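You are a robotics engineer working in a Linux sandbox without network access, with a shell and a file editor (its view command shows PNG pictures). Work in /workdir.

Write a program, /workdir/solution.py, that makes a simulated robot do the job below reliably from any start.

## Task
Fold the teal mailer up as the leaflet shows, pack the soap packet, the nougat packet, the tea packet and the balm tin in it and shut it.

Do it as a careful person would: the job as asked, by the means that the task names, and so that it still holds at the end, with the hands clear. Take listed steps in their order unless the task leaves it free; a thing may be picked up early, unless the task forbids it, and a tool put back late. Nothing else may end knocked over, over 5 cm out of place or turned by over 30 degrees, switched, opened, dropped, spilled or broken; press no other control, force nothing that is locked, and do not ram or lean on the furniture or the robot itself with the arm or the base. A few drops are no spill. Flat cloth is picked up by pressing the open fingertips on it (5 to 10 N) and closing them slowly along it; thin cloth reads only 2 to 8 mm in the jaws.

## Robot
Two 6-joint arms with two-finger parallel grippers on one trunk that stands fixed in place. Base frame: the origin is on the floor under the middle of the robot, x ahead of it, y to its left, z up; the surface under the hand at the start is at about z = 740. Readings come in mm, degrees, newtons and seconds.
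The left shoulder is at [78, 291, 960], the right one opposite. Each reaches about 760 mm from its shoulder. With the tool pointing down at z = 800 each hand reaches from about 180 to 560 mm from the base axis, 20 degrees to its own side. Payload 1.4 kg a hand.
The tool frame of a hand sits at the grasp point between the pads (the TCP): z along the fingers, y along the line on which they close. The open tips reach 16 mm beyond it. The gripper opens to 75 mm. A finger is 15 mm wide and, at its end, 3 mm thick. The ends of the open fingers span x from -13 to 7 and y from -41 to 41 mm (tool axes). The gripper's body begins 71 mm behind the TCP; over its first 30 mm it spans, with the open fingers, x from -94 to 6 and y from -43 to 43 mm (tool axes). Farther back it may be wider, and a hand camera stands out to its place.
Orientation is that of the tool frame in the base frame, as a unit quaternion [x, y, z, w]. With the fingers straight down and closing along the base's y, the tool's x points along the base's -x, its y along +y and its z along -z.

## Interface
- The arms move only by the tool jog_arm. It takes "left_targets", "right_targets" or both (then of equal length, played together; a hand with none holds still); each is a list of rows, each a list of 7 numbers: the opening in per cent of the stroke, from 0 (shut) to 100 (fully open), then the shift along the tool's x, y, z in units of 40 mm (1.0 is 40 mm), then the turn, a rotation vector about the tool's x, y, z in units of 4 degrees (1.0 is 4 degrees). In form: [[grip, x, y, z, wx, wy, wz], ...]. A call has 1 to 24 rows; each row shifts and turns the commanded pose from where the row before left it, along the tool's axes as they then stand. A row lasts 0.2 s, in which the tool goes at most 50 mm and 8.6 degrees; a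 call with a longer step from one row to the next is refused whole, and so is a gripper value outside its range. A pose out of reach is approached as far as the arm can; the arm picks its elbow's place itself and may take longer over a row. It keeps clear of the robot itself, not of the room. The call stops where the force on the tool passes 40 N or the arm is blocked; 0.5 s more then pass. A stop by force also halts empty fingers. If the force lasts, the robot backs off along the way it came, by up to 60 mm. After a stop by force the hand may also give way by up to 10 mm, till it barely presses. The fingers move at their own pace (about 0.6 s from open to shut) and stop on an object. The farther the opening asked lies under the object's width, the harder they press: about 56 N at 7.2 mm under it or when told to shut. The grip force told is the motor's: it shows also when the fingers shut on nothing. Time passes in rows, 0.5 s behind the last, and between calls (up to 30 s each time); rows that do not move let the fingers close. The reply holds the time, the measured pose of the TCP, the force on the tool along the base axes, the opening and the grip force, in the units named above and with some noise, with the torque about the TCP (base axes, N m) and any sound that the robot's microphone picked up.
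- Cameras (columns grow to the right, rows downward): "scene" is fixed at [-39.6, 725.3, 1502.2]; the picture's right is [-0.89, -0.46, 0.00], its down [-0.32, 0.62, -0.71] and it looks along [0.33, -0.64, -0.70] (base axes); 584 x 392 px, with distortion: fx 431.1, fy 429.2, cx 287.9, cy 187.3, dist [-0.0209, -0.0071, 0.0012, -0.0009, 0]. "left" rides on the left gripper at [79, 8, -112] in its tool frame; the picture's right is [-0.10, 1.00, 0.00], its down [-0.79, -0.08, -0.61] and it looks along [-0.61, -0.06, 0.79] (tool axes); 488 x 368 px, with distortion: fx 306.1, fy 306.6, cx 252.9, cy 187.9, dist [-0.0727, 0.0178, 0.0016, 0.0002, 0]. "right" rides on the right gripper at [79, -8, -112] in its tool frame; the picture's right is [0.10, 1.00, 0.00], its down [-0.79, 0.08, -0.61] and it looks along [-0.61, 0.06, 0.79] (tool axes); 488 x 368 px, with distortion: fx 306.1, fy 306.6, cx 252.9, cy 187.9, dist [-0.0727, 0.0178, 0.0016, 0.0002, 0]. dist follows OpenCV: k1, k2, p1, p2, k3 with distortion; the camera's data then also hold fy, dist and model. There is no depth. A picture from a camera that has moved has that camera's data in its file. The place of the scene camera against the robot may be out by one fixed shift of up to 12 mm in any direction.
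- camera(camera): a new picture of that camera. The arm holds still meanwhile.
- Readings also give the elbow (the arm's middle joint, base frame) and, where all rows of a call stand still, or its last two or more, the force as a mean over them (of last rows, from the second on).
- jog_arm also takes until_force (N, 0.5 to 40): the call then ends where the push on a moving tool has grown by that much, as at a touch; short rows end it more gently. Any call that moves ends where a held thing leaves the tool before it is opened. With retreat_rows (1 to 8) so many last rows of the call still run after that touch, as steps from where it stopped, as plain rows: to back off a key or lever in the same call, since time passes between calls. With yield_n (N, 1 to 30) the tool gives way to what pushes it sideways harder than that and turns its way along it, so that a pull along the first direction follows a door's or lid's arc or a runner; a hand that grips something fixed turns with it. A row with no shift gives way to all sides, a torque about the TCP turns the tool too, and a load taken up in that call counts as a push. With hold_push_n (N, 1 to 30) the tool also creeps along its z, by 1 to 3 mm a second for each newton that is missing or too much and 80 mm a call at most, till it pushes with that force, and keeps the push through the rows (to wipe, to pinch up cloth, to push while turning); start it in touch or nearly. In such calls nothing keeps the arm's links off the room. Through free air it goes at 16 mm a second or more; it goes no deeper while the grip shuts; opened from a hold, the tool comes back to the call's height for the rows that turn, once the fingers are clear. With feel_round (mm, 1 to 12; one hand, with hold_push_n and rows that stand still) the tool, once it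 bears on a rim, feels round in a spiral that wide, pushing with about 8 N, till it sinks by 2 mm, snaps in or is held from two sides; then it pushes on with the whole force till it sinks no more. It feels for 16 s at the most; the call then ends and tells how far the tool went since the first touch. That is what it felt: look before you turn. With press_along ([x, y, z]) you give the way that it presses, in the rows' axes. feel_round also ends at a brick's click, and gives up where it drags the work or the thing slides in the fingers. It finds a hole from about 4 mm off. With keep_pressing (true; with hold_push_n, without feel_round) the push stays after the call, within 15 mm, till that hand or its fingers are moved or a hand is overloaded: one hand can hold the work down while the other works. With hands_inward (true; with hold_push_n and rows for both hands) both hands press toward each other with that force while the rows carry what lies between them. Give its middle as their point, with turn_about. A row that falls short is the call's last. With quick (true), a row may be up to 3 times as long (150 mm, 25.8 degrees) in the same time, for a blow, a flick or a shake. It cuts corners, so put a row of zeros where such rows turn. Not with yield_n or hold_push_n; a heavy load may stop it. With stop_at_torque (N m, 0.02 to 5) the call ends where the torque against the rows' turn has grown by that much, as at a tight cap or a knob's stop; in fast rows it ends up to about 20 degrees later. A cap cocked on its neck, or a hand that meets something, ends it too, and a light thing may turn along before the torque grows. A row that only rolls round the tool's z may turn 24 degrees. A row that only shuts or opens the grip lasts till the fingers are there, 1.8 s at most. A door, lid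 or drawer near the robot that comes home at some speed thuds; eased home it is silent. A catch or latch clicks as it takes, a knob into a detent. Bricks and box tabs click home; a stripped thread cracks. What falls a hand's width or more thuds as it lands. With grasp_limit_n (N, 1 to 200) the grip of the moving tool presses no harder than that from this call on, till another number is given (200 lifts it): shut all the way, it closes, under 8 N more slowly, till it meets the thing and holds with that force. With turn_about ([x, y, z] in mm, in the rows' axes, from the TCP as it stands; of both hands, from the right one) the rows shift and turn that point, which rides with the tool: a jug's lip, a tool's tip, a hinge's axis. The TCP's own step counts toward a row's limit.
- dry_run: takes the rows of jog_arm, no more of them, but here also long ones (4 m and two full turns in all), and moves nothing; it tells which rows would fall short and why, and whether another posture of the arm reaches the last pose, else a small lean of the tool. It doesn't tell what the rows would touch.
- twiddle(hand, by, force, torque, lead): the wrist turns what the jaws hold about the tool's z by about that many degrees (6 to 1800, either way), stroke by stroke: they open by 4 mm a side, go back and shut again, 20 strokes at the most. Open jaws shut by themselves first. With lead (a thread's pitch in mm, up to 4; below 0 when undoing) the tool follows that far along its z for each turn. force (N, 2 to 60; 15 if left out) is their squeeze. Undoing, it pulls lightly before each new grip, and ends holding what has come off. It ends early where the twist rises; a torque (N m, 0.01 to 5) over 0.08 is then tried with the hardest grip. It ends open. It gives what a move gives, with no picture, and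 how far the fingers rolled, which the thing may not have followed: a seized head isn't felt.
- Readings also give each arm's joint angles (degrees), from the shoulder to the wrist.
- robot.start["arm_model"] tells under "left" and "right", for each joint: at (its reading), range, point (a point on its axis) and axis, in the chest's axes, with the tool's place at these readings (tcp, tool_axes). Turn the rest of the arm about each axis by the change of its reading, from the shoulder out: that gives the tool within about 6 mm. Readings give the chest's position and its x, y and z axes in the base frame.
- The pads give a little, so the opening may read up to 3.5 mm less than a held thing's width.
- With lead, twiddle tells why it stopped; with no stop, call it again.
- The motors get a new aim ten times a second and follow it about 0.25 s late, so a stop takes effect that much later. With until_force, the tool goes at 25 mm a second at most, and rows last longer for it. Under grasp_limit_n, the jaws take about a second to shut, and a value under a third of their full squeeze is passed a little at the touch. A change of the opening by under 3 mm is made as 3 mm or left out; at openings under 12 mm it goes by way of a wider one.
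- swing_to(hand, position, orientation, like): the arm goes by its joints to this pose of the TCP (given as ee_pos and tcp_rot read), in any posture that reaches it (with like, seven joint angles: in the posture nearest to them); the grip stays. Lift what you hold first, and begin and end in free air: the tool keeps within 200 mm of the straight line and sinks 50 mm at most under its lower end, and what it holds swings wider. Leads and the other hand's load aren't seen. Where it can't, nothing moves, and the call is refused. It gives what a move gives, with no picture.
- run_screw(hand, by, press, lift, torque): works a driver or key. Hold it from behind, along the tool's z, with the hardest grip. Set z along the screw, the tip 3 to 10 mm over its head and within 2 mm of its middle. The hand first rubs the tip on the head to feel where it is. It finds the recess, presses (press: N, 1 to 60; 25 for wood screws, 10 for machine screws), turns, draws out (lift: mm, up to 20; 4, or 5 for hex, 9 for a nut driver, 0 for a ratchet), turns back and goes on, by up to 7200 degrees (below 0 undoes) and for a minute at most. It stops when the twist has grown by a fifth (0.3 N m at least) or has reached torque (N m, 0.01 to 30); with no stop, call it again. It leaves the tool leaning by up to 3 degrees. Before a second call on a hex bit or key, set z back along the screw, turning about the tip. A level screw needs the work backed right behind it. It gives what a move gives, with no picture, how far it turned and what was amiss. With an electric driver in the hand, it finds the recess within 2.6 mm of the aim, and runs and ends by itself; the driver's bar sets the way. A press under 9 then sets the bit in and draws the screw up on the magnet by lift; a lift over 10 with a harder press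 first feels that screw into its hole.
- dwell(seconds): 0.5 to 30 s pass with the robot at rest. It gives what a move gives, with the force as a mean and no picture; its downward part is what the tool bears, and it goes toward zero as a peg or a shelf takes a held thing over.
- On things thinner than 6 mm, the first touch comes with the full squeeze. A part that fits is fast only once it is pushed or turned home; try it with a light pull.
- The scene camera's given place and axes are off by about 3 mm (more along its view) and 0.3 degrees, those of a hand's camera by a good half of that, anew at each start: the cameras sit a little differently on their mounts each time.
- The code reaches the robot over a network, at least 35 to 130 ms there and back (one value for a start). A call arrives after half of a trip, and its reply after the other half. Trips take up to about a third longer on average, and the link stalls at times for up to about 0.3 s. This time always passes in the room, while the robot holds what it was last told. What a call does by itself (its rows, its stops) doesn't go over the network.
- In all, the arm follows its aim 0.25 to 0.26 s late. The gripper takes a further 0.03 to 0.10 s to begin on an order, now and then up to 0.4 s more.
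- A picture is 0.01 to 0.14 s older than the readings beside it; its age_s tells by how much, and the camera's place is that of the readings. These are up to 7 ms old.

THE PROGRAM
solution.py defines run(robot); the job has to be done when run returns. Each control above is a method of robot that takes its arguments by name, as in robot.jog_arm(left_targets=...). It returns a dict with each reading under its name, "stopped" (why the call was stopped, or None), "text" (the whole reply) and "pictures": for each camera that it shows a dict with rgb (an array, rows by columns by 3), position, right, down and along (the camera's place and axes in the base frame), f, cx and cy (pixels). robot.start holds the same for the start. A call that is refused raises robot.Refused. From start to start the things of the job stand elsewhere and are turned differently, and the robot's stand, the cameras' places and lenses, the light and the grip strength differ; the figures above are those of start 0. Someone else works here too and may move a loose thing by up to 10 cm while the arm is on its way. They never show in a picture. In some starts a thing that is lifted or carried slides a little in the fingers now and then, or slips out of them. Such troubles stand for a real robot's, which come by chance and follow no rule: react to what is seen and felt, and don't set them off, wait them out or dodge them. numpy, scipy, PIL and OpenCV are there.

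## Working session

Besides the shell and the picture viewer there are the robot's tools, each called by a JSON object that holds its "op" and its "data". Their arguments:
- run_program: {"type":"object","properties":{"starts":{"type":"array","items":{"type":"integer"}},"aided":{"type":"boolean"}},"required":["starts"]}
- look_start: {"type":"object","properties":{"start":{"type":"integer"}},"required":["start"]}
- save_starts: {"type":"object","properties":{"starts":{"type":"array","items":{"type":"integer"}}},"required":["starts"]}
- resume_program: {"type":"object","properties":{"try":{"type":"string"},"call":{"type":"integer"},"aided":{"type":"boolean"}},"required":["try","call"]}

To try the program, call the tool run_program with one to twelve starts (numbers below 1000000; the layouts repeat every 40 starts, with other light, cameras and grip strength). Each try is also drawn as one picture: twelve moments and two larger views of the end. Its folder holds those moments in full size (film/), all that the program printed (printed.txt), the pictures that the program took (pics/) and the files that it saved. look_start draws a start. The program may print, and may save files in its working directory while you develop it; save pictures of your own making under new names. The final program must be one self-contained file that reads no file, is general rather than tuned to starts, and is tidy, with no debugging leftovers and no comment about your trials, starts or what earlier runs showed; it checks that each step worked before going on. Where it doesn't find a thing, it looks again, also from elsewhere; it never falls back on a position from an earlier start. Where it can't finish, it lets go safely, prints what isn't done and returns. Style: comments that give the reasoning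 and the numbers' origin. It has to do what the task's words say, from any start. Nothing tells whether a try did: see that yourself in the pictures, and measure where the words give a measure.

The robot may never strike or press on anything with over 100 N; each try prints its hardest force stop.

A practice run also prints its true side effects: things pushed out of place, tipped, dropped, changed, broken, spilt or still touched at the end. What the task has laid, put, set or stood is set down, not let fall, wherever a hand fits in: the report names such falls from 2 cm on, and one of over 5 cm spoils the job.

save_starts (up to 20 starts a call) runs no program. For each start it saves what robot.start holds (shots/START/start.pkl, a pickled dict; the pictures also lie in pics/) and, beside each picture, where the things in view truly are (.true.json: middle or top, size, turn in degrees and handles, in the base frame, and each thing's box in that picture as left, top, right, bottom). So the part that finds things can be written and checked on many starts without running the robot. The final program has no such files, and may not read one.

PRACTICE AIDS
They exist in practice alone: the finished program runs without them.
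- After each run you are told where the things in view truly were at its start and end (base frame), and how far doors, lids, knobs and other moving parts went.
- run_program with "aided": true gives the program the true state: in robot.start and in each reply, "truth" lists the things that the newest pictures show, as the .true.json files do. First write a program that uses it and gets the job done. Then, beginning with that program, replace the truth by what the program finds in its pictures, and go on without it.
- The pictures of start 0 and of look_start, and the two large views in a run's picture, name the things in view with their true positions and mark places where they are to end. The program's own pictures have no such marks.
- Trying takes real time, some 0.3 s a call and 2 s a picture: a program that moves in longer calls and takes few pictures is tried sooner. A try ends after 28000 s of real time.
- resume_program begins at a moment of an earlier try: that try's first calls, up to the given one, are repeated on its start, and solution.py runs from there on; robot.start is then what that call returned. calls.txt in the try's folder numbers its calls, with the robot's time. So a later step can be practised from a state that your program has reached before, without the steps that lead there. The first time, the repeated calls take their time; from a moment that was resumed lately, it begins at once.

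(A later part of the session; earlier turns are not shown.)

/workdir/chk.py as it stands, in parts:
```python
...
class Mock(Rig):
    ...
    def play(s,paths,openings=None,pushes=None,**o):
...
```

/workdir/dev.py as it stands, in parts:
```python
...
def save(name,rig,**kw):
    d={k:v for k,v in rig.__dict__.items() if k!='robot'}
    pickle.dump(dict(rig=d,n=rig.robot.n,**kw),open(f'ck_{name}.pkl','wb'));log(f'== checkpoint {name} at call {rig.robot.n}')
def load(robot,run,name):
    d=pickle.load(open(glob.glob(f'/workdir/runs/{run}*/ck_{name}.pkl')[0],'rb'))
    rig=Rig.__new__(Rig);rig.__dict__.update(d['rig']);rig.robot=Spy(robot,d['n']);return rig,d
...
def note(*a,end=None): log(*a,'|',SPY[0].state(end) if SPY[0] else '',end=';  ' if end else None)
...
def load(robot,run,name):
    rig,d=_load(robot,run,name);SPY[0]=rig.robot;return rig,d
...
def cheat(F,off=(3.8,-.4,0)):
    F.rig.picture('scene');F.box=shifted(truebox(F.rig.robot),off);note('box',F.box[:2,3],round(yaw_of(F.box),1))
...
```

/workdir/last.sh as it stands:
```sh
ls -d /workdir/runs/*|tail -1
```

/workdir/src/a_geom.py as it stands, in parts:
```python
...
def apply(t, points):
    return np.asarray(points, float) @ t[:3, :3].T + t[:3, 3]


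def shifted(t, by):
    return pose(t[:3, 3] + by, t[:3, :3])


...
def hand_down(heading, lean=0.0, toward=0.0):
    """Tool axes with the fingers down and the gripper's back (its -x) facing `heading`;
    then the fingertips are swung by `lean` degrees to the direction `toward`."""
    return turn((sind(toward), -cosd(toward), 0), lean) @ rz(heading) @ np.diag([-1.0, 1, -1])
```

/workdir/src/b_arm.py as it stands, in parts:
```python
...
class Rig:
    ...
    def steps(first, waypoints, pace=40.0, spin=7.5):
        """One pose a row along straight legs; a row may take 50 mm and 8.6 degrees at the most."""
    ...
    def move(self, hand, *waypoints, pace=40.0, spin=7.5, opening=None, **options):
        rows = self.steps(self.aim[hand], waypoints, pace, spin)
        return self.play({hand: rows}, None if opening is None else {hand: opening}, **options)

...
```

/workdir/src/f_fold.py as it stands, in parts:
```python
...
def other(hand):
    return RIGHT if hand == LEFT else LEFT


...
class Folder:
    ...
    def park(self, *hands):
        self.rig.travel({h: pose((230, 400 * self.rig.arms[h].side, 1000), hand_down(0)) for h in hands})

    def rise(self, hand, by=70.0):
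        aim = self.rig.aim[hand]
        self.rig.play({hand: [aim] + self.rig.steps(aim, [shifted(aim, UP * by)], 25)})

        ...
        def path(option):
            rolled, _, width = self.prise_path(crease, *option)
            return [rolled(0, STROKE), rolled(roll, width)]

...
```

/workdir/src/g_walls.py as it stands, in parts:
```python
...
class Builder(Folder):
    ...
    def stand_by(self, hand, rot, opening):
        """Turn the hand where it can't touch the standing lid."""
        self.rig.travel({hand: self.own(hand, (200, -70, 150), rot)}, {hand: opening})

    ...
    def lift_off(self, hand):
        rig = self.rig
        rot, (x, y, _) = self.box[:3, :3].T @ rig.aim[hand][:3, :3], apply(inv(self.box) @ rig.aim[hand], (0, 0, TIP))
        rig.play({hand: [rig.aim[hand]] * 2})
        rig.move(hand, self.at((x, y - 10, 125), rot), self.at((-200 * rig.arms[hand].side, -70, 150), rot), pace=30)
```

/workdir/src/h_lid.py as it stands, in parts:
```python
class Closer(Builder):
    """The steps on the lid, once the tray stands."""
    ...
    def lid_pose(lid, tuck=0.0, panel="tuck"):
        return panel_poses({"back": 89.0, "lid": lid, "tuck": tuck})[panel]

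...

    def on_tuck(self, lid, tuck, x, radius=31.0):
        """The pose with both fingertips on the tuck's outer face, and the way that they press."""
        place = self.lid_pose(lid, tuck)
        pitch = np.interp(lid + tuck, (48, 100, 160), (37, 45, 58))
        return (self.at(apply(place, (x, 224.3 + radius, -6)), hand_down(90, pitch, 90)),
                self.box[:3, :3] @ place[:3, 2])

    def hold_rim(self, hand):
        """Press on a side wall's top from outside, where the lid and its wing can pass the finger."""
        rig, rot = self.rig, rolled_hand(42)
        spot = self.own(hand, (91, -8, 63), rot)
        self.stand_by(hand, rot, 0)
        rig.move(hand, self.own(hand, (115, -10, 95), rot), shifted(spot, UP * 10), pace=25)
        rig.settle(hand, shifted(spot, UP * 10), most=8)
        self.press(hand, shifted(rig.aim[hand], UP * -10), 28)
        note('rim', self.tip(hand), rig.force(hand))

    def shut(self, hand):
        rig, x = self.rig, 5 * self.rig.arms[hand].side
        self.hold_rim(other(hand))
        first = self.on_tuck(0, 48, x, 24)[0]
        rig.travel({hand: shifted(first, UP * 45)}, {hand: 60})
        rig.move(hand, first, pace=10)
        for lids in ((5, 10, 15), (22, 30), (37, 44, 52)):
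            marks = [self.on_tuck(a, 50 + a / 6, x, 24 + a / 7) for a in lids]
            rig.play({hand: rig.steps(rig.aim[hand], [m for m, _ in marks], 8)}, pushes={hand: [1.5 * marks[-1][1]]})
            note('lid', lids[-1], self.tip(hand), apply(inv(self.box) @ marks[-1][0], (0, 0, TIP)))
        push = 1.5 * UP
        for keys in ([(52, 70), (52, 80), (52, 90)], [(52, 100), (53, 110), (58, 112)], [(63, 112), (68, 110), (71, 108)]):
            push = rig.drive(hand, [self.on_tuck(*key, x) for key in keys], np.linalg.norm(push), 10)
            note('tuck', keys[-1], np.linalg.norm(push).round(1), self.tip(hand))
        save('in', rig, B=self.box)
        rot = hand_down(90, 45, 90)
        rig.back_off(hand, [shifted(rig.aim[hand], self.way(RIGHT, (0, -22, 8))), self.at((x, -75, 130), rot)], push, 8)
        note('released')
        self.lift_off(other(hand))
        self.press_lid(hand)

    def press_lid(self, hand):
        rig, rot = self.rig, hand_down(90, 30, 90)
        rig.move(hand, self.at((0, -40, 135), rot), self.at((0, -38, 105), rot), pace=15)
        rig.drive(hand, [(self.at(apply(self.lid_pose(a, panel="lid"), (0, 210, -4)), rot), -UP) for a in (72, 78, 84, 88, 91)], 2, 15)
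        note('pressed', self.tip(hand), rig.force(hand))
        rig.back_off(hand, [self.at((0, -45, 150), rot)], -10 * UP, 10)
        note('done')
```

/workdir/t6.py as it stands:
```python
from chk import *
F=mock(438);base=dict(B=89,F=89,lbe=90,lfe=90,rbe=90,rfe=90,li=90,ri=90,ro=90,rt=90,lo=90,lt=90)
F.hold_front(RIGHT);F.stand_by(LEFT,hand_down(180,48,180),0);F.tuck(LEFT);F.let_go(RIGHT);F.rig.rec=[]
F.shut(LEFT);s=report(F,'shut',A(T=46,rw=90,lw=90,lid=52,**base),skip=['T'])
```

```bash
cd /workdir && python - <<'EOF'
s=open('src/h_lid.py').read()
a=s.index('    def on_tuck');b=s.index('    def hold_rim')
s=s[:a]+'''    def astride(self, hand, lid, tuck, gap=None, pitch=None):
        """The pose with one fingertip on the lid and one on the tuck, and the opening for it."""
        upper = apply(self.lid_pose(lid, panel="lid"), (-15, 224.3 - 22, -2))
        span = upper - apply(self.lid_pose(lid, tuck), (-15, 224.3 + 33, -1))
        gap = np.linalg.norm(span) if gap is None else gap
        pitch = np.degrees(np.arctan2(span[2], span[1])) if pitch is None else pitch
        return self.own(hand, upper, rx(pitch) @ hand_down(180, 38, 180), -gap / 2), gap

'''+s[b:]
a=s.index('    def shut');
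s=s[:a]+'''    def shut(self, hand):
        rig = self.rig
        self.hold_rim(other(hand))

        def go(keys, force, pace=8):
            for key in keys:
                target, gap = self.astride(hand, *key)
                rows = rig.steps(rig.aim[hand], [target], pace, 4)
                rig.play({hand: rows + [target]}, {hand: np.linspace(rig.opening[hand], gap, len(rows) + 1)[1:]},
                         {hand: [self.way(hand, force)]})
                note('  ', key, round(gap), (apply(inv(self.box) @ target, (0, 0, TIP)) - self.tip(hand)).round())

        behind = shifted(self.astride(hand, 0, 0, 0, 15)[0], self.way(hand, (0, 28, 0)))
        self.stand_by(hand, rx(15) @ hand_down(180, 38, 180), 0)
        rig.move(hand, shifted(behind, self.way(hand, (150, -30, 0))), shifted(behind, self.way(hand, (120, 0, 0))), behind, pace=25)
        go([(0, 0, 0, 15), (20, 0, 0, 10), (36, 0, 0, 0), (52, 0, 0, -10)], (0, -1.2, -1.2))
        go([(52, 45, 50, -12), (52, 62)], (0, -1, -2))
        for keys, force in (([(52, 78)], (0, 1, -3.5)), ([(52, 92)], (0, 2.5, -4)), ([(52, 104), (53, 114), (60, 114), (66, 112), (71, 110)], (0, 4, -4))):
            go(keys, force)
        save('in', rig, B=self.box)
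        go([(72, 0, 45, 25), (72, 0, 60, 10)], (0, 0, -2))
        self.lift_off(other(hand))
        go([(80, 0, 60, 5), (86, 0, 60, 5), (91, 0, 60, 5)], (0, 0, -8))
        note('pressed', rig.force(hand))
        self.rise(hand)
        note('done')
'''
open('src/h_lid.py','w').write(s)
EOF
python t6.py
```

```text
shut: n=140 m=26 arm=(57, 'g+', 'f+', 122) R.lid:fin=6@120 R.rt:tip=0@24 R.rw:tip=0@20 R.rw:fin=5@20 R.lid:tip=1@122 R.ri:tip=1@24 R.ro:tip=3@24 R.ro:fin=8@24 R.rt:fin=8@24 L.lid:tip=0@69 L.lid:fin=0@71 L.F:tip=2@107 L.F:fin=6@103 L.lid:rail=0@134
```

```bash
cd /workdir && cat > solution.py <<'EOF'
import sys; sys.path.insert(0,'/workdir')
from dev import *
@guarded
def run(robot):
    rig,d=load(robot,'072','tuck');spy=rig.robot;F=Closer(rig);F.box=d['B']
    F.shut(LEFT);F.park(*HANDS);cheat(F);robot.dwell(seconds=10);cheat(F)
EOF
```

```text
(no output)
```

{"op": "resume_program", "data": {"try": "072_start8", "call": 368, "aided": true}}

```text
start 8: the program ran to its end; ended at 748 s after 31 calls; force stops 0; side effects: none; picture: runs/073_start8/film.png
truly, at the start (base frame, mm): teal mailer middle [376.0, -87.0, 741.0], turned -10.0 degrees; soap packet middle [225.0, 265.0, 751.0], turned -72.0 degrees; teal mailer inside top [376.0, -83.0, 743.0], turned -10.0 degrees; nougat packet middle [215.0, 170.0, 750.0], turned 69.0 degrees; tea packet middle [242.0, -246.0, 751.0], turned 179.0 degrees; balm tin middle [375.0, -298.0, 751.0], turned 119.0 degrees; teal mailer left lid wing middle [299.0, 100.0, 741.0], turned to 0.0 degrees (shut 90.0, open 0.0); teal mailer lid middle [405.0, 80.0, 741.0], turned to -0.0 degrees (shut 90.0, open 0.0); teal mailer left back ear middle [273.0, 17.0, 741.0], turned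 to 0.0 degrees (shut 90.0, open 0.0); teal mailer tuck flap middle [419.0, 159.0, 741.0], turned to -0.0 degrees (shut 90.0, open 0.0); teal mailer back wall middle [391.0, -2.0, 741.0], turned to -0.0 degrees (shut 90.0, open 0.0); teal mailer left outer wall middle [250.0, -64.0, 741.0], turned to -0.0 degrees (shut 90.0, open 0.0); teal mailer left front ear middle [243.0, -148.0, 741.0], turned to -0.0 degrees (shut 90.0, open 0.0); teal mailer left wall top middle [218.0, -59.0, 741.0], turned to 0.0 degrees (shut 90.0, open 0.0); teal mailer front wall middle [361.0, -171.0, 741.0], turned to 0.0 degrees (shut 90.0, open 0.0); teal mailer left inner wall middle [187.0, -53.0, 741.0], turned to 0.0 degrees (shut 90.0, open 0.0)
truly, at the end (base frame, mm): teal mailer middle [444.0, -8.0, 741.0], turned -98.0 degrees; soap packet middle [225.0, 265.0, 751.0], turned -72.0 degrees; teal mailer inside top [448.0, -9.0, 743.0], turned -98.0 degrees; nougat packet middle [215.0, 170.0, 750.0], turned 69.0 degrees; tea packet middle [242.0, -246.0, 751.0], turned 179.0 degrees; balm tin middle [381.0, -283.0, 751.0], turned 118.0 degrees; teal mailer right wall top middle [431.0, -103.0, 799.0], turned to 93.6 degrees (shut 90.0, open 0.0); teal mailer right lid wing middle [431.0, -90.0, 815.0], turned to 102.2 degrees (shut 90.0, open 0.0); teal mailer right outer wall middle [431.0, -106.0, 771.0], turned to 89.5 degrees (shut 90.0, open 0.0); teal mailer right inner wall middle [432.0, -99.0, 771.0], turned to 85.7 degrees (shut 90.0, open 0.0); teal mailer left wall top middle [456.0, 86.0, 800.0], turned to 84.1 degrees (shut 90.0, open 0.0); teal mailer left lid wing middle [452.0, 74.0, 815.0], turned to 102.1 degrees (shut 90.0, open 0.0); teal mailer tuck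 flap middle [385.0, 0.0, 863.0], turned to 38.2 degrees (shut 90.0, open 0.0)
truly, parts that move: teal mailer left lid wing turns from 90 (shut) to 0 (open) degrees: 0 at the start, -0.4 to 172 on the way, 102.1 at the end; teal mailer lid turns from 90 (shut) to 0 (open) degrees: -0 at the start, -8.6 to 87 on the way, 52.9 at the end; teal mailer left back ear turns from 90 (shut) to 0 (open) degrees: 0 at the start, 0 to 0 on the way, 0 at the end; teal mailer tuck flap turns from 90 (shut) to 0 (open) degrees: -0 at the start, -0 to 94.4 on the way, 38.2 at the end; teal mailer back wall turns from 90 (shut) to 0 (open) degrees: -0 at the start, -0 to 91.3 on the way, 90.9 at the end; teal mailer left outer wall turns from 90 (shut) to 0 (open) degrees: -0 at the start, -0 to 89.5 on the way, 89.5 at the end; teal mailer left front ear turns from 90 (shut) to 0 (open) degrees: -0 at the start, -0 to -0 on the way, -0 at the end; teal mailer left wall top turns from 90 (shut) to 0 (open) degrees: 0 at the start, 0 to 84.2 on the way, 84.1 at the end
```

```bash
cd /workdir && cat $(sh last.sh)/log.txt
```

```text
rim [97.8 -7.3 53. ] [ 0.5  0.7 25.9] | #372 F=89 B=89 T=48 lt=84 ro=90 rt=94 ri=86 lw=102 rw=102 x=437 y=-3 yaw=-92
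   (0, 0, 0, 15) 0 [ 2.  3. 10.] | #375 B=91 lid=7
   (20, 0, 0, 10) 0 [ 2. -6.  5.] | #376 lid=16
   (36, 0, 0, 0) 0 [  1. -15.  -4.] | #377 lid=21
   (52, 0, 0, -10) 0 [  0. -11.  -6.] | #378 lid=40
   (52, 45, 50, -12) 50 [1. 0. 7.] | #379 lid=53
   (52, 62) 51 [2. 6. 4.] | #380 lid=55 T=51
   (52, 78) 47 [ 5.  8. 11.] | #381 lid=59 T=65
   (52, 92) 43 [ 7.  8. 14.] | #382 lid=67 T=67
   (52, 104) 40 [ 8. 10. 16.] | #383 lid=74 T=64 li=95
   (53, 114) 36 [ 8. 15. 21.] | #384 lid=79
   (60, 114) 36 [ 8. 13. 18.] | #385 lid=84 T=62
   (66, 112) 37 [ 8. 10. 10.] | #386 F=91 lid=86
   (71, 110) 38 [9. 1. 1.] | #387 T=58 x=447 y=-6 yaw=-97
== checkpoint in at call 387
   (72, 0, 45, 25) 45 [5. 4. 9.] | #388 lid=78 T=51
   (72, 0, 60, 10) 60 [ 2. -1.  2.] | #389 lid=72 T=48
   (80, 0, 60, 5) 60 [11.  6. 13.] | #392 lid=87 T=43 x=442 y=0
   (86, 0, 60, 5) 60 [10.  5.  6.] | #393 T=37
   (91, 0, 60, 5) 60 [ 6. -0. -1.] | #394 x=447 y=-5
pressed [-1.1  0.6  9.1] | #394 
done | #395 lid=53 T=38 x=444 y=-8
box [447.9  -8.7] -97.7 | #397 
box [447.9  -8.7] -97.7 | #398 
wall 65
```

```bash
cd /workdir && ls && wc -l src/*.py && cat src/a_geom.py && cat src/b_arm.py
```

```text
__pycache__
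cal0.pkl
cal0.py
cal1.py
cam.py
chk.py
coll.npy
collset.pkl
dev.py
dry.pkl
exp.py
fit0.py
fitbody.py
fitcoll.py
fitcoll2.py
geo0.py
kin.py
last.sh
lib.py
mont.py
pics
rect.py
runs
shots
solution.py
src
start0
stiff.py
t1.py
t2.py
t3.py
t4.py
t5.py
t6.py
t7.py
tr.py
truepose.npy
two.py
v
  100 src/a_geom.py
  295 src/b_arm.py
   45 src/c_view.py
  117 src/d_blank.py
   47 src/e_model.py
  154 src/f_fold.py
  206 src/g_walls.py
  120 src/h_lid.py
 1084 total
import re

import numpy as np
import cv2
from scipy.optimize import least_squares
from scipy.spatial.transform import Rotation

LEFT, RIGHT = "left", "right"
HANDS = (LEFT, RIGHT)


class Trouble(Exception):
    """A step could not be done, or did not hold."""


# ---------------------------------------------------------------- geometry

def unit(v):
    v = np.asarray(v, float)
    return v / np.linalg.norm(v)


def turn(axis, degrees):
    """Rotation matrix about a unit axis."""
    x, y, z = axis
    k = np.array([[0, -z, y], [z, 0, -x], [-y, x, 0.0]])
    a = np.radians(degrees)
    return np.eye(3) + np.sin(a) * k + (1 - np.cos(a)) * k @ k


def rx(degrees):
    return turn((1, 0, 0), degrees)


def ry(degrees):
    return turn((0, 1, 0), degrees)


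def rz(degrees):
    return turn((0, 0, 1), degrees)


def from_rotvec(degrees):
    angle = np.linalg.norm(degrees)
    return turn(np.asarray(degrees) / angle, angle) if angle > 1e-9 else np.eye(3)


def rotvec(rot):
    return np.degrees(cv2.Rodrigues(np.ascontiguousarray(rot))[0].ravel())


def pose(position=(0, 0, 0), rot=np.eye(3)):
    t = np.eye(4)
    t[:3, :3], t[:3, 3] = rot, position
    return t


def inv(t):
    return pose(-t[:3, :3].T @ t[:3, 3], t[:3, :3].T)


def apply(t, points):
    return np.asarray(points, float) @ t[:3, :3].T + t[:3, 3]


def shifted(t, by):
    return pose(t[:3, 3] + by, t[:3, :3])


def wrap(degrees):
    return (degrees + 180) % 360 - 180


def yaw_of(t):
    return np.degrees(np.arctan2(t[1, 0], t[0, 0]))


def cosd(a):
    return np.cos(np.radians(a))


def sind(a):
    return np.sin(np.radians(a))


def blend(a, b, share):
    """The pose that share of the way from a to b."""
    spin = rotvec(a[:3, :3].T @ b[:3, :3])
    return pose(a[:3, 3] + share * (b[:3, 3] - a[:3, 3]), a[:3, :3] @ from_rotvec(spin * share))


def apart(a, b):
    """Distance (mm) and angle (degrees) between two poses."""
    return np.linalg.norm(a[:3, 3] - b[:3, 3]), np.linalg.norm(rotvec(a[:3, :3].T @ b[:3, :3]))


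def hand_down(heading, lean=0.0, toward=0.0):
    """Tool axes with the fingers down and the gripper's back (its -x) facing `heading`;
    then the fingertips are swung by `lean` degrees to the direction `toward`."""
    return turn((sind(toward), -cosd(toward), 0), lean) @ rz(heading) @ np.diag([-1.0, 1, -1])
# -------------------------------------------------------------------- arms

JOINTS = [0, 1, 3, 4, 5, 6]     # the third of the seven listed joints is a fixed dummy
TIP = 16.0                      # the fingertips reach this far beyond the TCP
STROKE = 75.0
# Degrees by which each joint yields per N m of gravity load without its motor
# noticing, and rough link masses (kg) for that load; both fitted to camera measurements.
SAG = np.array([0.0, 0.06, 0.12, 0.7, 0.5, 0.0])
MASSES = (1.2, 1.0, 0.45, 0.4, 0.9)
# The motors hold their aim like springs (N m per radian, from force against lag).
STIFFNESS = np.array([80.0, 80.0, 80.0, 11.0, 10.0, 10.0])
FLEX = 0.6                      # mm a newton by which links and gears give unseen by the motors
# Corners of the gripper's body and the hand camera (tool frame). They must keep out of the
# plate that carries the arms, which with the robot's own margin reaches to x = 188.
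HULL = np.array([(x, y, z) for x in (-94, 6) for y in (-43, 43) for z in (-71, -101)] + [(95, 0, -112)]
                + [(-44 + x, y, -170) for x, y in ((34, 0), (-34, 0), (0, 34), (0, -34))], float)
PLATE_FRONT, PLATE_BOTTOM, PLATE_TOP = 188.0, 790.0, 905.0


class Arm:
    """Kinematics of one arm, with the joint offsets that separate its readings from the truth."""

    def __init__(self, start, hand):
        model = start["arm_model"][hand]
        chest = np.array(start["chest position"], float)
        self.hand = hand
        self.side = 1 if hand == LEFT else -1
        self.rest = np.array(model["at"], float)[JOINTS]
        self.low, self.high = np.array(model["range"], float)[JOINTS].T
        self.points = np.array(model["point"], float)[JOINTS] + chest
        self.axes = np.array([unit(a) for a in np.array(model["axis"])[JOINTS]])
        tool = Rotation.from_matrix(np.array(model["tool_axes"]).T).as_matrix()
        self.tool = pose(np.array(model["tcp"]) + chest, tool)
        self.offsets = np.zeros(6)
        self.mount = np.eye(4)      # error of the camera's seat on the hand

    def chain(self, q):
        """Tool pose, and a point and the axis of each joint, at joint angles q."""
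        rot, shift = np.eye(3), np.zeros(3)
        points, axes = np.empty((6, 3)), np.empty((6, 3))
        for i in range(6):
            points[i], axes[i] = rot @ self.points[i] + shift, rot @ self.axes[i]
            rot = rot @ turn(self.axes[i], q[i] - self.rest[i])
            shift = points[i] - rot @ self.points[i]
        return pose(shift, rot) @ self.tool, points, axes

    def forward(self, q):
        return self.chain(q)[0]

    def solve(self, target, q):
        """Joint angles nearest to q for a tool pose, and the miss in mm (1 degree counts 3.5 mm)."""
        q = np.array(q, float)
        for _ in range(40):
            tool, points, axes = self.chain(q)
            spin = np.radians(rotvec(target[:3, :3] @ tool[:3, :3].T))
            miss = np.r_[target[:3, 3] - tool[:3, 3], 200 * spin]
            if np.linalg.norm(miss) < 0.05:
                break
            jac = np.vstack([np.cross(axes, tool[:3, 3] - points).T, 200 * axes.T])
            step = np.degrees(np.linalg.solve(jac.T @ jac + 25 * np.eye(6), jac.T @ miss))
            q = np.clip(q + step * min(1, 20 / np.abs(step).max()), self.low, self.high)
        return q, np.linalg.norm(miss)

    def sag(self, q):
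        tool, points, axes = self.chain(q)
        centres = [(points[1] + points[2]) / 2, (points[2] + points[3]) / 2, points[3], points[4],
                   apply(tool, (-40, 0, -110))]
        torque = np.zeros(6)
        for centre, mass, carried_by in zip(centres, MASSES, (2, 3, 3, 4, 6)):
            moment = np.cross(centre - points[:carried_by], (0, 0, -9.81e-3 * mass))
            torque[:carried_by] += (moment * axes[:carried_by]).sum(1)
        return SAG * torque

    def error(self, q):
        """The rigid motion that takes the pose read at q to the true one."""
        return self.forward(q + self.offsets + self.sag(q)) @ inv(self.forward(q))

    def give(self, q, push):
        """Degrees by which the joints lag their aim while the tool exerts `push`: a force in the
        base frame, at the fingertips or at the place along the jaws' line that a fourth number gives."""
        tool, points, axes = self.chain(q)
        at = apply(tool, (0, push[3] if len(push) > 3 else 0, TIP))
        torque = np.cross(axes, at - points) @ push[:3] / 1000
        return np.degrees(torque / STIFFNESS)

    def command_for(self, target, q, push=None):
        """The pose to ask for so that the tool truly comes to `target` and pushes there with the
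        force `push`; the joint angles asked; the miss."""
        bias = self.offsets + self.sag(q)
        true_q, miss = self.solve(target, q + bias)
        q = true_q - self.offsets - self.sag(true_q - bias)
        if push is not None:
            q = q + self.give(q, push)
        return self.forward(q), q, miss

    def posture(self, target):
        """Joint angles for a true pose, whatever the arm's present ones; None if out of reach."""
        bearing = np.degrees(np.arctan2(target[1, 3] - self.points[0, 1], target[0, 3] - self.points[0, 0]))
        for roll in (0, -80, 80):
            _, q, miss = self.command_for(target, np.array([-bearing, 40, 85, 45, 90, roll]))
            if miss < 0.5:
                return q
        return None

    def margin(self, q):
        """Degrees left to the nearest joint limit. The elbow is straight at 14, not at its limit."""
        return min((q - self.low).min(), (self.high - q).min(), q[2] - 24)


class Rig:
    """The robot's controls in terms of true tool poses."""

    carrying = False
    clicks = 0

    def __init__(self, robot):
        self.robot = robot
        self.reading = robot.start
        self.arms = {h: Arm(robot.start, h) for h in HANDS}
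        self.command = {h: self.read_pose(h) for h in HANDS}
        self.opening = {h: self.reading[h + "_opening"] for h in HANDS}
        self.aim = {h: self.where(h) for h in HANDS}

    def read_pose(self, hand):
        rot = Rotation.from_quat(self.reading[hand + "_tcp_rot"]).as_matrix()
        return pose(self.reading[hand + "_ee_pos"], rot)

    def joints(self, hand):
        return np.array(self.reading[hand + "_joint angles"], float)[JOINTS]

    def where(self, hand):
        return self.arms[hand].error(self.joints(hand)) @ self.read_pose(hand)

    def force(self, hand):
        return np.array(self.reading[hand + "_force"], float)

    def gap(self, hand):
        return self.reading[hand + "_opening"]

    @staticmethod
    def steps(first, waypoints, pace=40.0, spin=7.5):
        """One pose a row along straight legs; a row may take 50 mm and 8.6 degrees at the most."""
        rows = []
        for point in waypoints:
            distance, angle = apart(first, point)
            count = max(1, int(np.ceil(max(distance / pace, angle / spin) - 1e-6)))
            rows += [blend(first, point, (i + 1) / count) for i in range(count)]
            first = point
        return rows

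    def trace(self, hand, rows, q=None, pushes=None):
        """Commands and joint angles for true poses, or None where the arm can't follow them."""
        arm = self.arms[hand]
        q = self.joints(hand) if q is None else q
        commands, angles = [], []
        for i, row in enumerate(rows):
            command, q, miss = arm.command_for(row, q, None if pushes is None else pushes[min(i, len(pushes) - 1)])
            x, _, z = apply(command, HULL).T
            if miss > 0.5 or arm.margin(q) < 0.5 or ((x < PLATE_FRONT) & (z > PLATE_BOTTOM) & (z < PLATE_TOP)).any():
                return None
            commands.append(command)
            angles.append(q)
        return commands, angles

    def play(self, paths, openings=None, pushes=None, **options):
        """Run true poses, one a row, for one hand or both. False if the call was stopped."""
        count = max(len(p) for p in paths.values())
        plan = {}
        for hand, path in paths.items():
            path = list(path) + [path[-1]] * (count - len(path))
            traced = self.trace(hand, path, pushes=(pushes or {}).get(hand))
            if traced is None:
                raise Trouble(f"the {hand} arm can't reach where it has to go")
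            gaps = list(np.atleast_1d((openings or {}).get(hand, self.opening[hand])))
            plan[hand] = list(zip(path, traced[0], gaps + [gaps[-1]] * (count - len(gaps))))
        done = 0
        while done < count:
            rows, ends, command = {hand: [] for hand in plan}, [], dict(self.command)
            for i in range(done, count):
                # A change of push moves the command too, which can make a row longer than allowed.
                parts = max(len(self.steps(command[h], [plan[h][i][1]], 49, 8.4)) for h in plan)
                if len(ends) + parts > 24:
                    break
                ends += [i] * parts
                for hand in plan:
                    marks = [blend(command[hand], plan[hand][i][1], k / parts) for k in range(parts + 1)]
                    for a, b in zip(marks, marks[1:]):
                        step = inv(a) @ b
                        rows[hand].append([float(np.clip(100 * plan[hand][i][2] / STROKE, 0, 100)),
                                           *(step[:3, 3] / 40).tolist(), *(rotvec(step[:3, :3]) / 4).tolist()])
                    command[hand] = marks[-1]
            self.reading = self.robot.jog_arm(**{h + "_targets": r for h, r in rows.items()}, **options)
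            self.clicks += sum(line.count("click") for line in self.reading["text"].splitlines() if "heard" in line)
            done = ends[-1] + 1
            for hand in plan:
                self.aim[hand], self.command[hand], self.opening[hand] = plan[hand][done - 1]
            why = self.reading["stopped"] or ""
            if why or "out of reach" in self.reading["text"]:
                # A springy flap that touches both fingers and gives way counts as a lost hold.
                row = re.search(r"row (\d+)", why)
                harmless = row and "left the tool" in why and not self.carrying
                # A stop sets the commands of both hands back to poses that aren't told.
                for hand in sorted(HANDS, key=lambda h: h in plan):
                    if hand in plan or not harmless:
                        self.command[hand], self.aim[hand] = self.read_pose(hand), self.where(hand)
                    self.restate(hand)
                if not harmless:
                    return False
                done = max(ends[min(int(row[1]), len(ends)) - 1], ends[0] + (ends[0] < count - 1))
        return True

    def restate(self, hand):
        command = self.command[hand]
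        self.reading = self.robot.swing_to(hand=hand, position=command[:3, 3].tolist(),
                                           orientation=Rotation.from_matrix(command[:3, :3]).as_quat().tolist(),
                                           like=list(self.reading[hand + "_joint angles"]))
        note('   restated', hand, self.reading['time'], self.force(hand), self.reading['stopped'])

    def move(self, hand, *waypoints, pace=40.0, spin=7.5, opening=None, **options):
        rows = self.steps(self.aim[hand], waypoints, pace, spin)
        return self.play({hand: rows}, None if opening is None else {hand: opening}, **options)

    def ease(self, hand, waypoints, pushes=None):
        """The least joint margin along these poses; -1 if the arm can't take them all."""
        q = self.arms[hand].posture(waypoints[0])
        traced = None if q is None else self.trace(hand, waypoints, q, pushes)
        return -1 if traced is None else min(self.arms[hand].margin(q) for q in traced[1])

    def route(self, hand, goal):
        """Rows to a pose in free air. The position goes straight, but the turn follows the joints,
        since the shortest turn may lie beyond the wrist's range."""
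        arm, start = self.arms[hand], self.aim[hand]
        first, last = self.joints(hand), arm.posture(goal)
        if last is None:
            raise Trouble(f"the {hand} arm can't reach where it has to go")
        count = int(max(np.abs(last - first).max() / 6.5, apart(start, goal)[0] / 36, apart(start, goal)[1] / 6.5)) + 1
        shares = np.arange(1, count + 1) / count
        swung = [arm.error(q) @ arm.forward(q) for q in first + shares[:, None] * (last - first)]
        straight = [pose(blend(start, goal, s)[:3, 3], t[:3, :3]) for s, t in zip(shares, swung)]
        if self.trace(hand, straight) is not None:
            return straight
        return [shifted(t, (0, 0, max(0, s[2, 3] - t[2, 3]))) for s, t in zip(straight, swung)]

    def travel(self, goals, openings=None):
        if not self.play({h: self.route(h, goal) for h, goal in goals.items()}, openings):
            raise Trouble("an arm was stopped on its way")

    def settle(self, hand, target, rounds=2, most=25.0):
        """Make up for the lag that friction and load leave between the aim and the hand."""
        for _ in range(rounds):
            lag = apply(target, (0, 0, TIP)) - apply(self.where(hand), (0, 0, TIP))
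            lead = self.aim[hand][:3, 3] + lag - target[:3, 3]
            if np.linalg.norm(lag) < 1.2 or np.linalg.norm(lead) > most:
                break
            self.play({hand: [shifted(self.aim[hand], lag)] * 2})

    def drive(self, hand, marks, force, most, jaw=0.0):
        """Go through close (pose, direction) marks against a flap that resists along those directions.
        The arm gives 2 to 11 mm a newton, so each step is led by the force that the last lag showed."""
        arm, tip = self.arms[hand], (0, jaw, TIP)
        for mark, way in list(marks) + [marks[-1]]:
            for _ in range(5):
                push, target = force * way, shifted(mark, way * force * FLEX)
                if not self.play({hand: self.steps(self.aim[hand], [target], 12)}, pushes={hand: [(*push, jaw)]}):
                    raise Trouble("a flap is stuck")
                q = self.joints(hand)
                soft = apply(arm.forward(q + arm.give(q, (*way, jaw))), tip) - apply(arm.forward(q), tip) + FLEX * way
                lag = apply(target, tip) - apply(self.where(hand), tip)
                if DEBUG: note('d%.1f' % force, *lag.round().astype(int), end=' ')
                force = float(np.clip(force + lag @ soft / (soft @ soft + 2), 0, most))
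                if lag @ way < 6:
                    break
            else:
                break
        return push

    def back_off(self, hand, waypoints, push, pace=15.0):
        """Leave a loaded pose, dropping the push over the first rows."""
        rows = self.steps(self.aim[hand], waypoints, pace)
        self.play({hand: rows}, pushes={hand: [push * share for share in (0.75, 0.5, 0.25, 0)]})

    def move_both(self, waypoints, pace=40.0, spin=7.5, openings=None):
        return self.play({h: self.steps(self.aim[h], w, pace, spin) for h, w in waypoints.items()}, openings)

    def grip(self, hand, opening, **options):
        return self.play({hand: [self.aim[hand]]}, {hand: opening}, **options)

    def picture(self, camera):
        data = self.robot.camera(camera=camera)["pictures"][camera]
        view = View(data, camera)
        if camera in HANDS:
            view.q, view.tool = self.joints(camera), self.read_pose(camera)
            view.seat = inv(view.tool) @ view.place
            view.place = self.where(camera) @ view.seat @ self.arms[camera].mount
        return view
```

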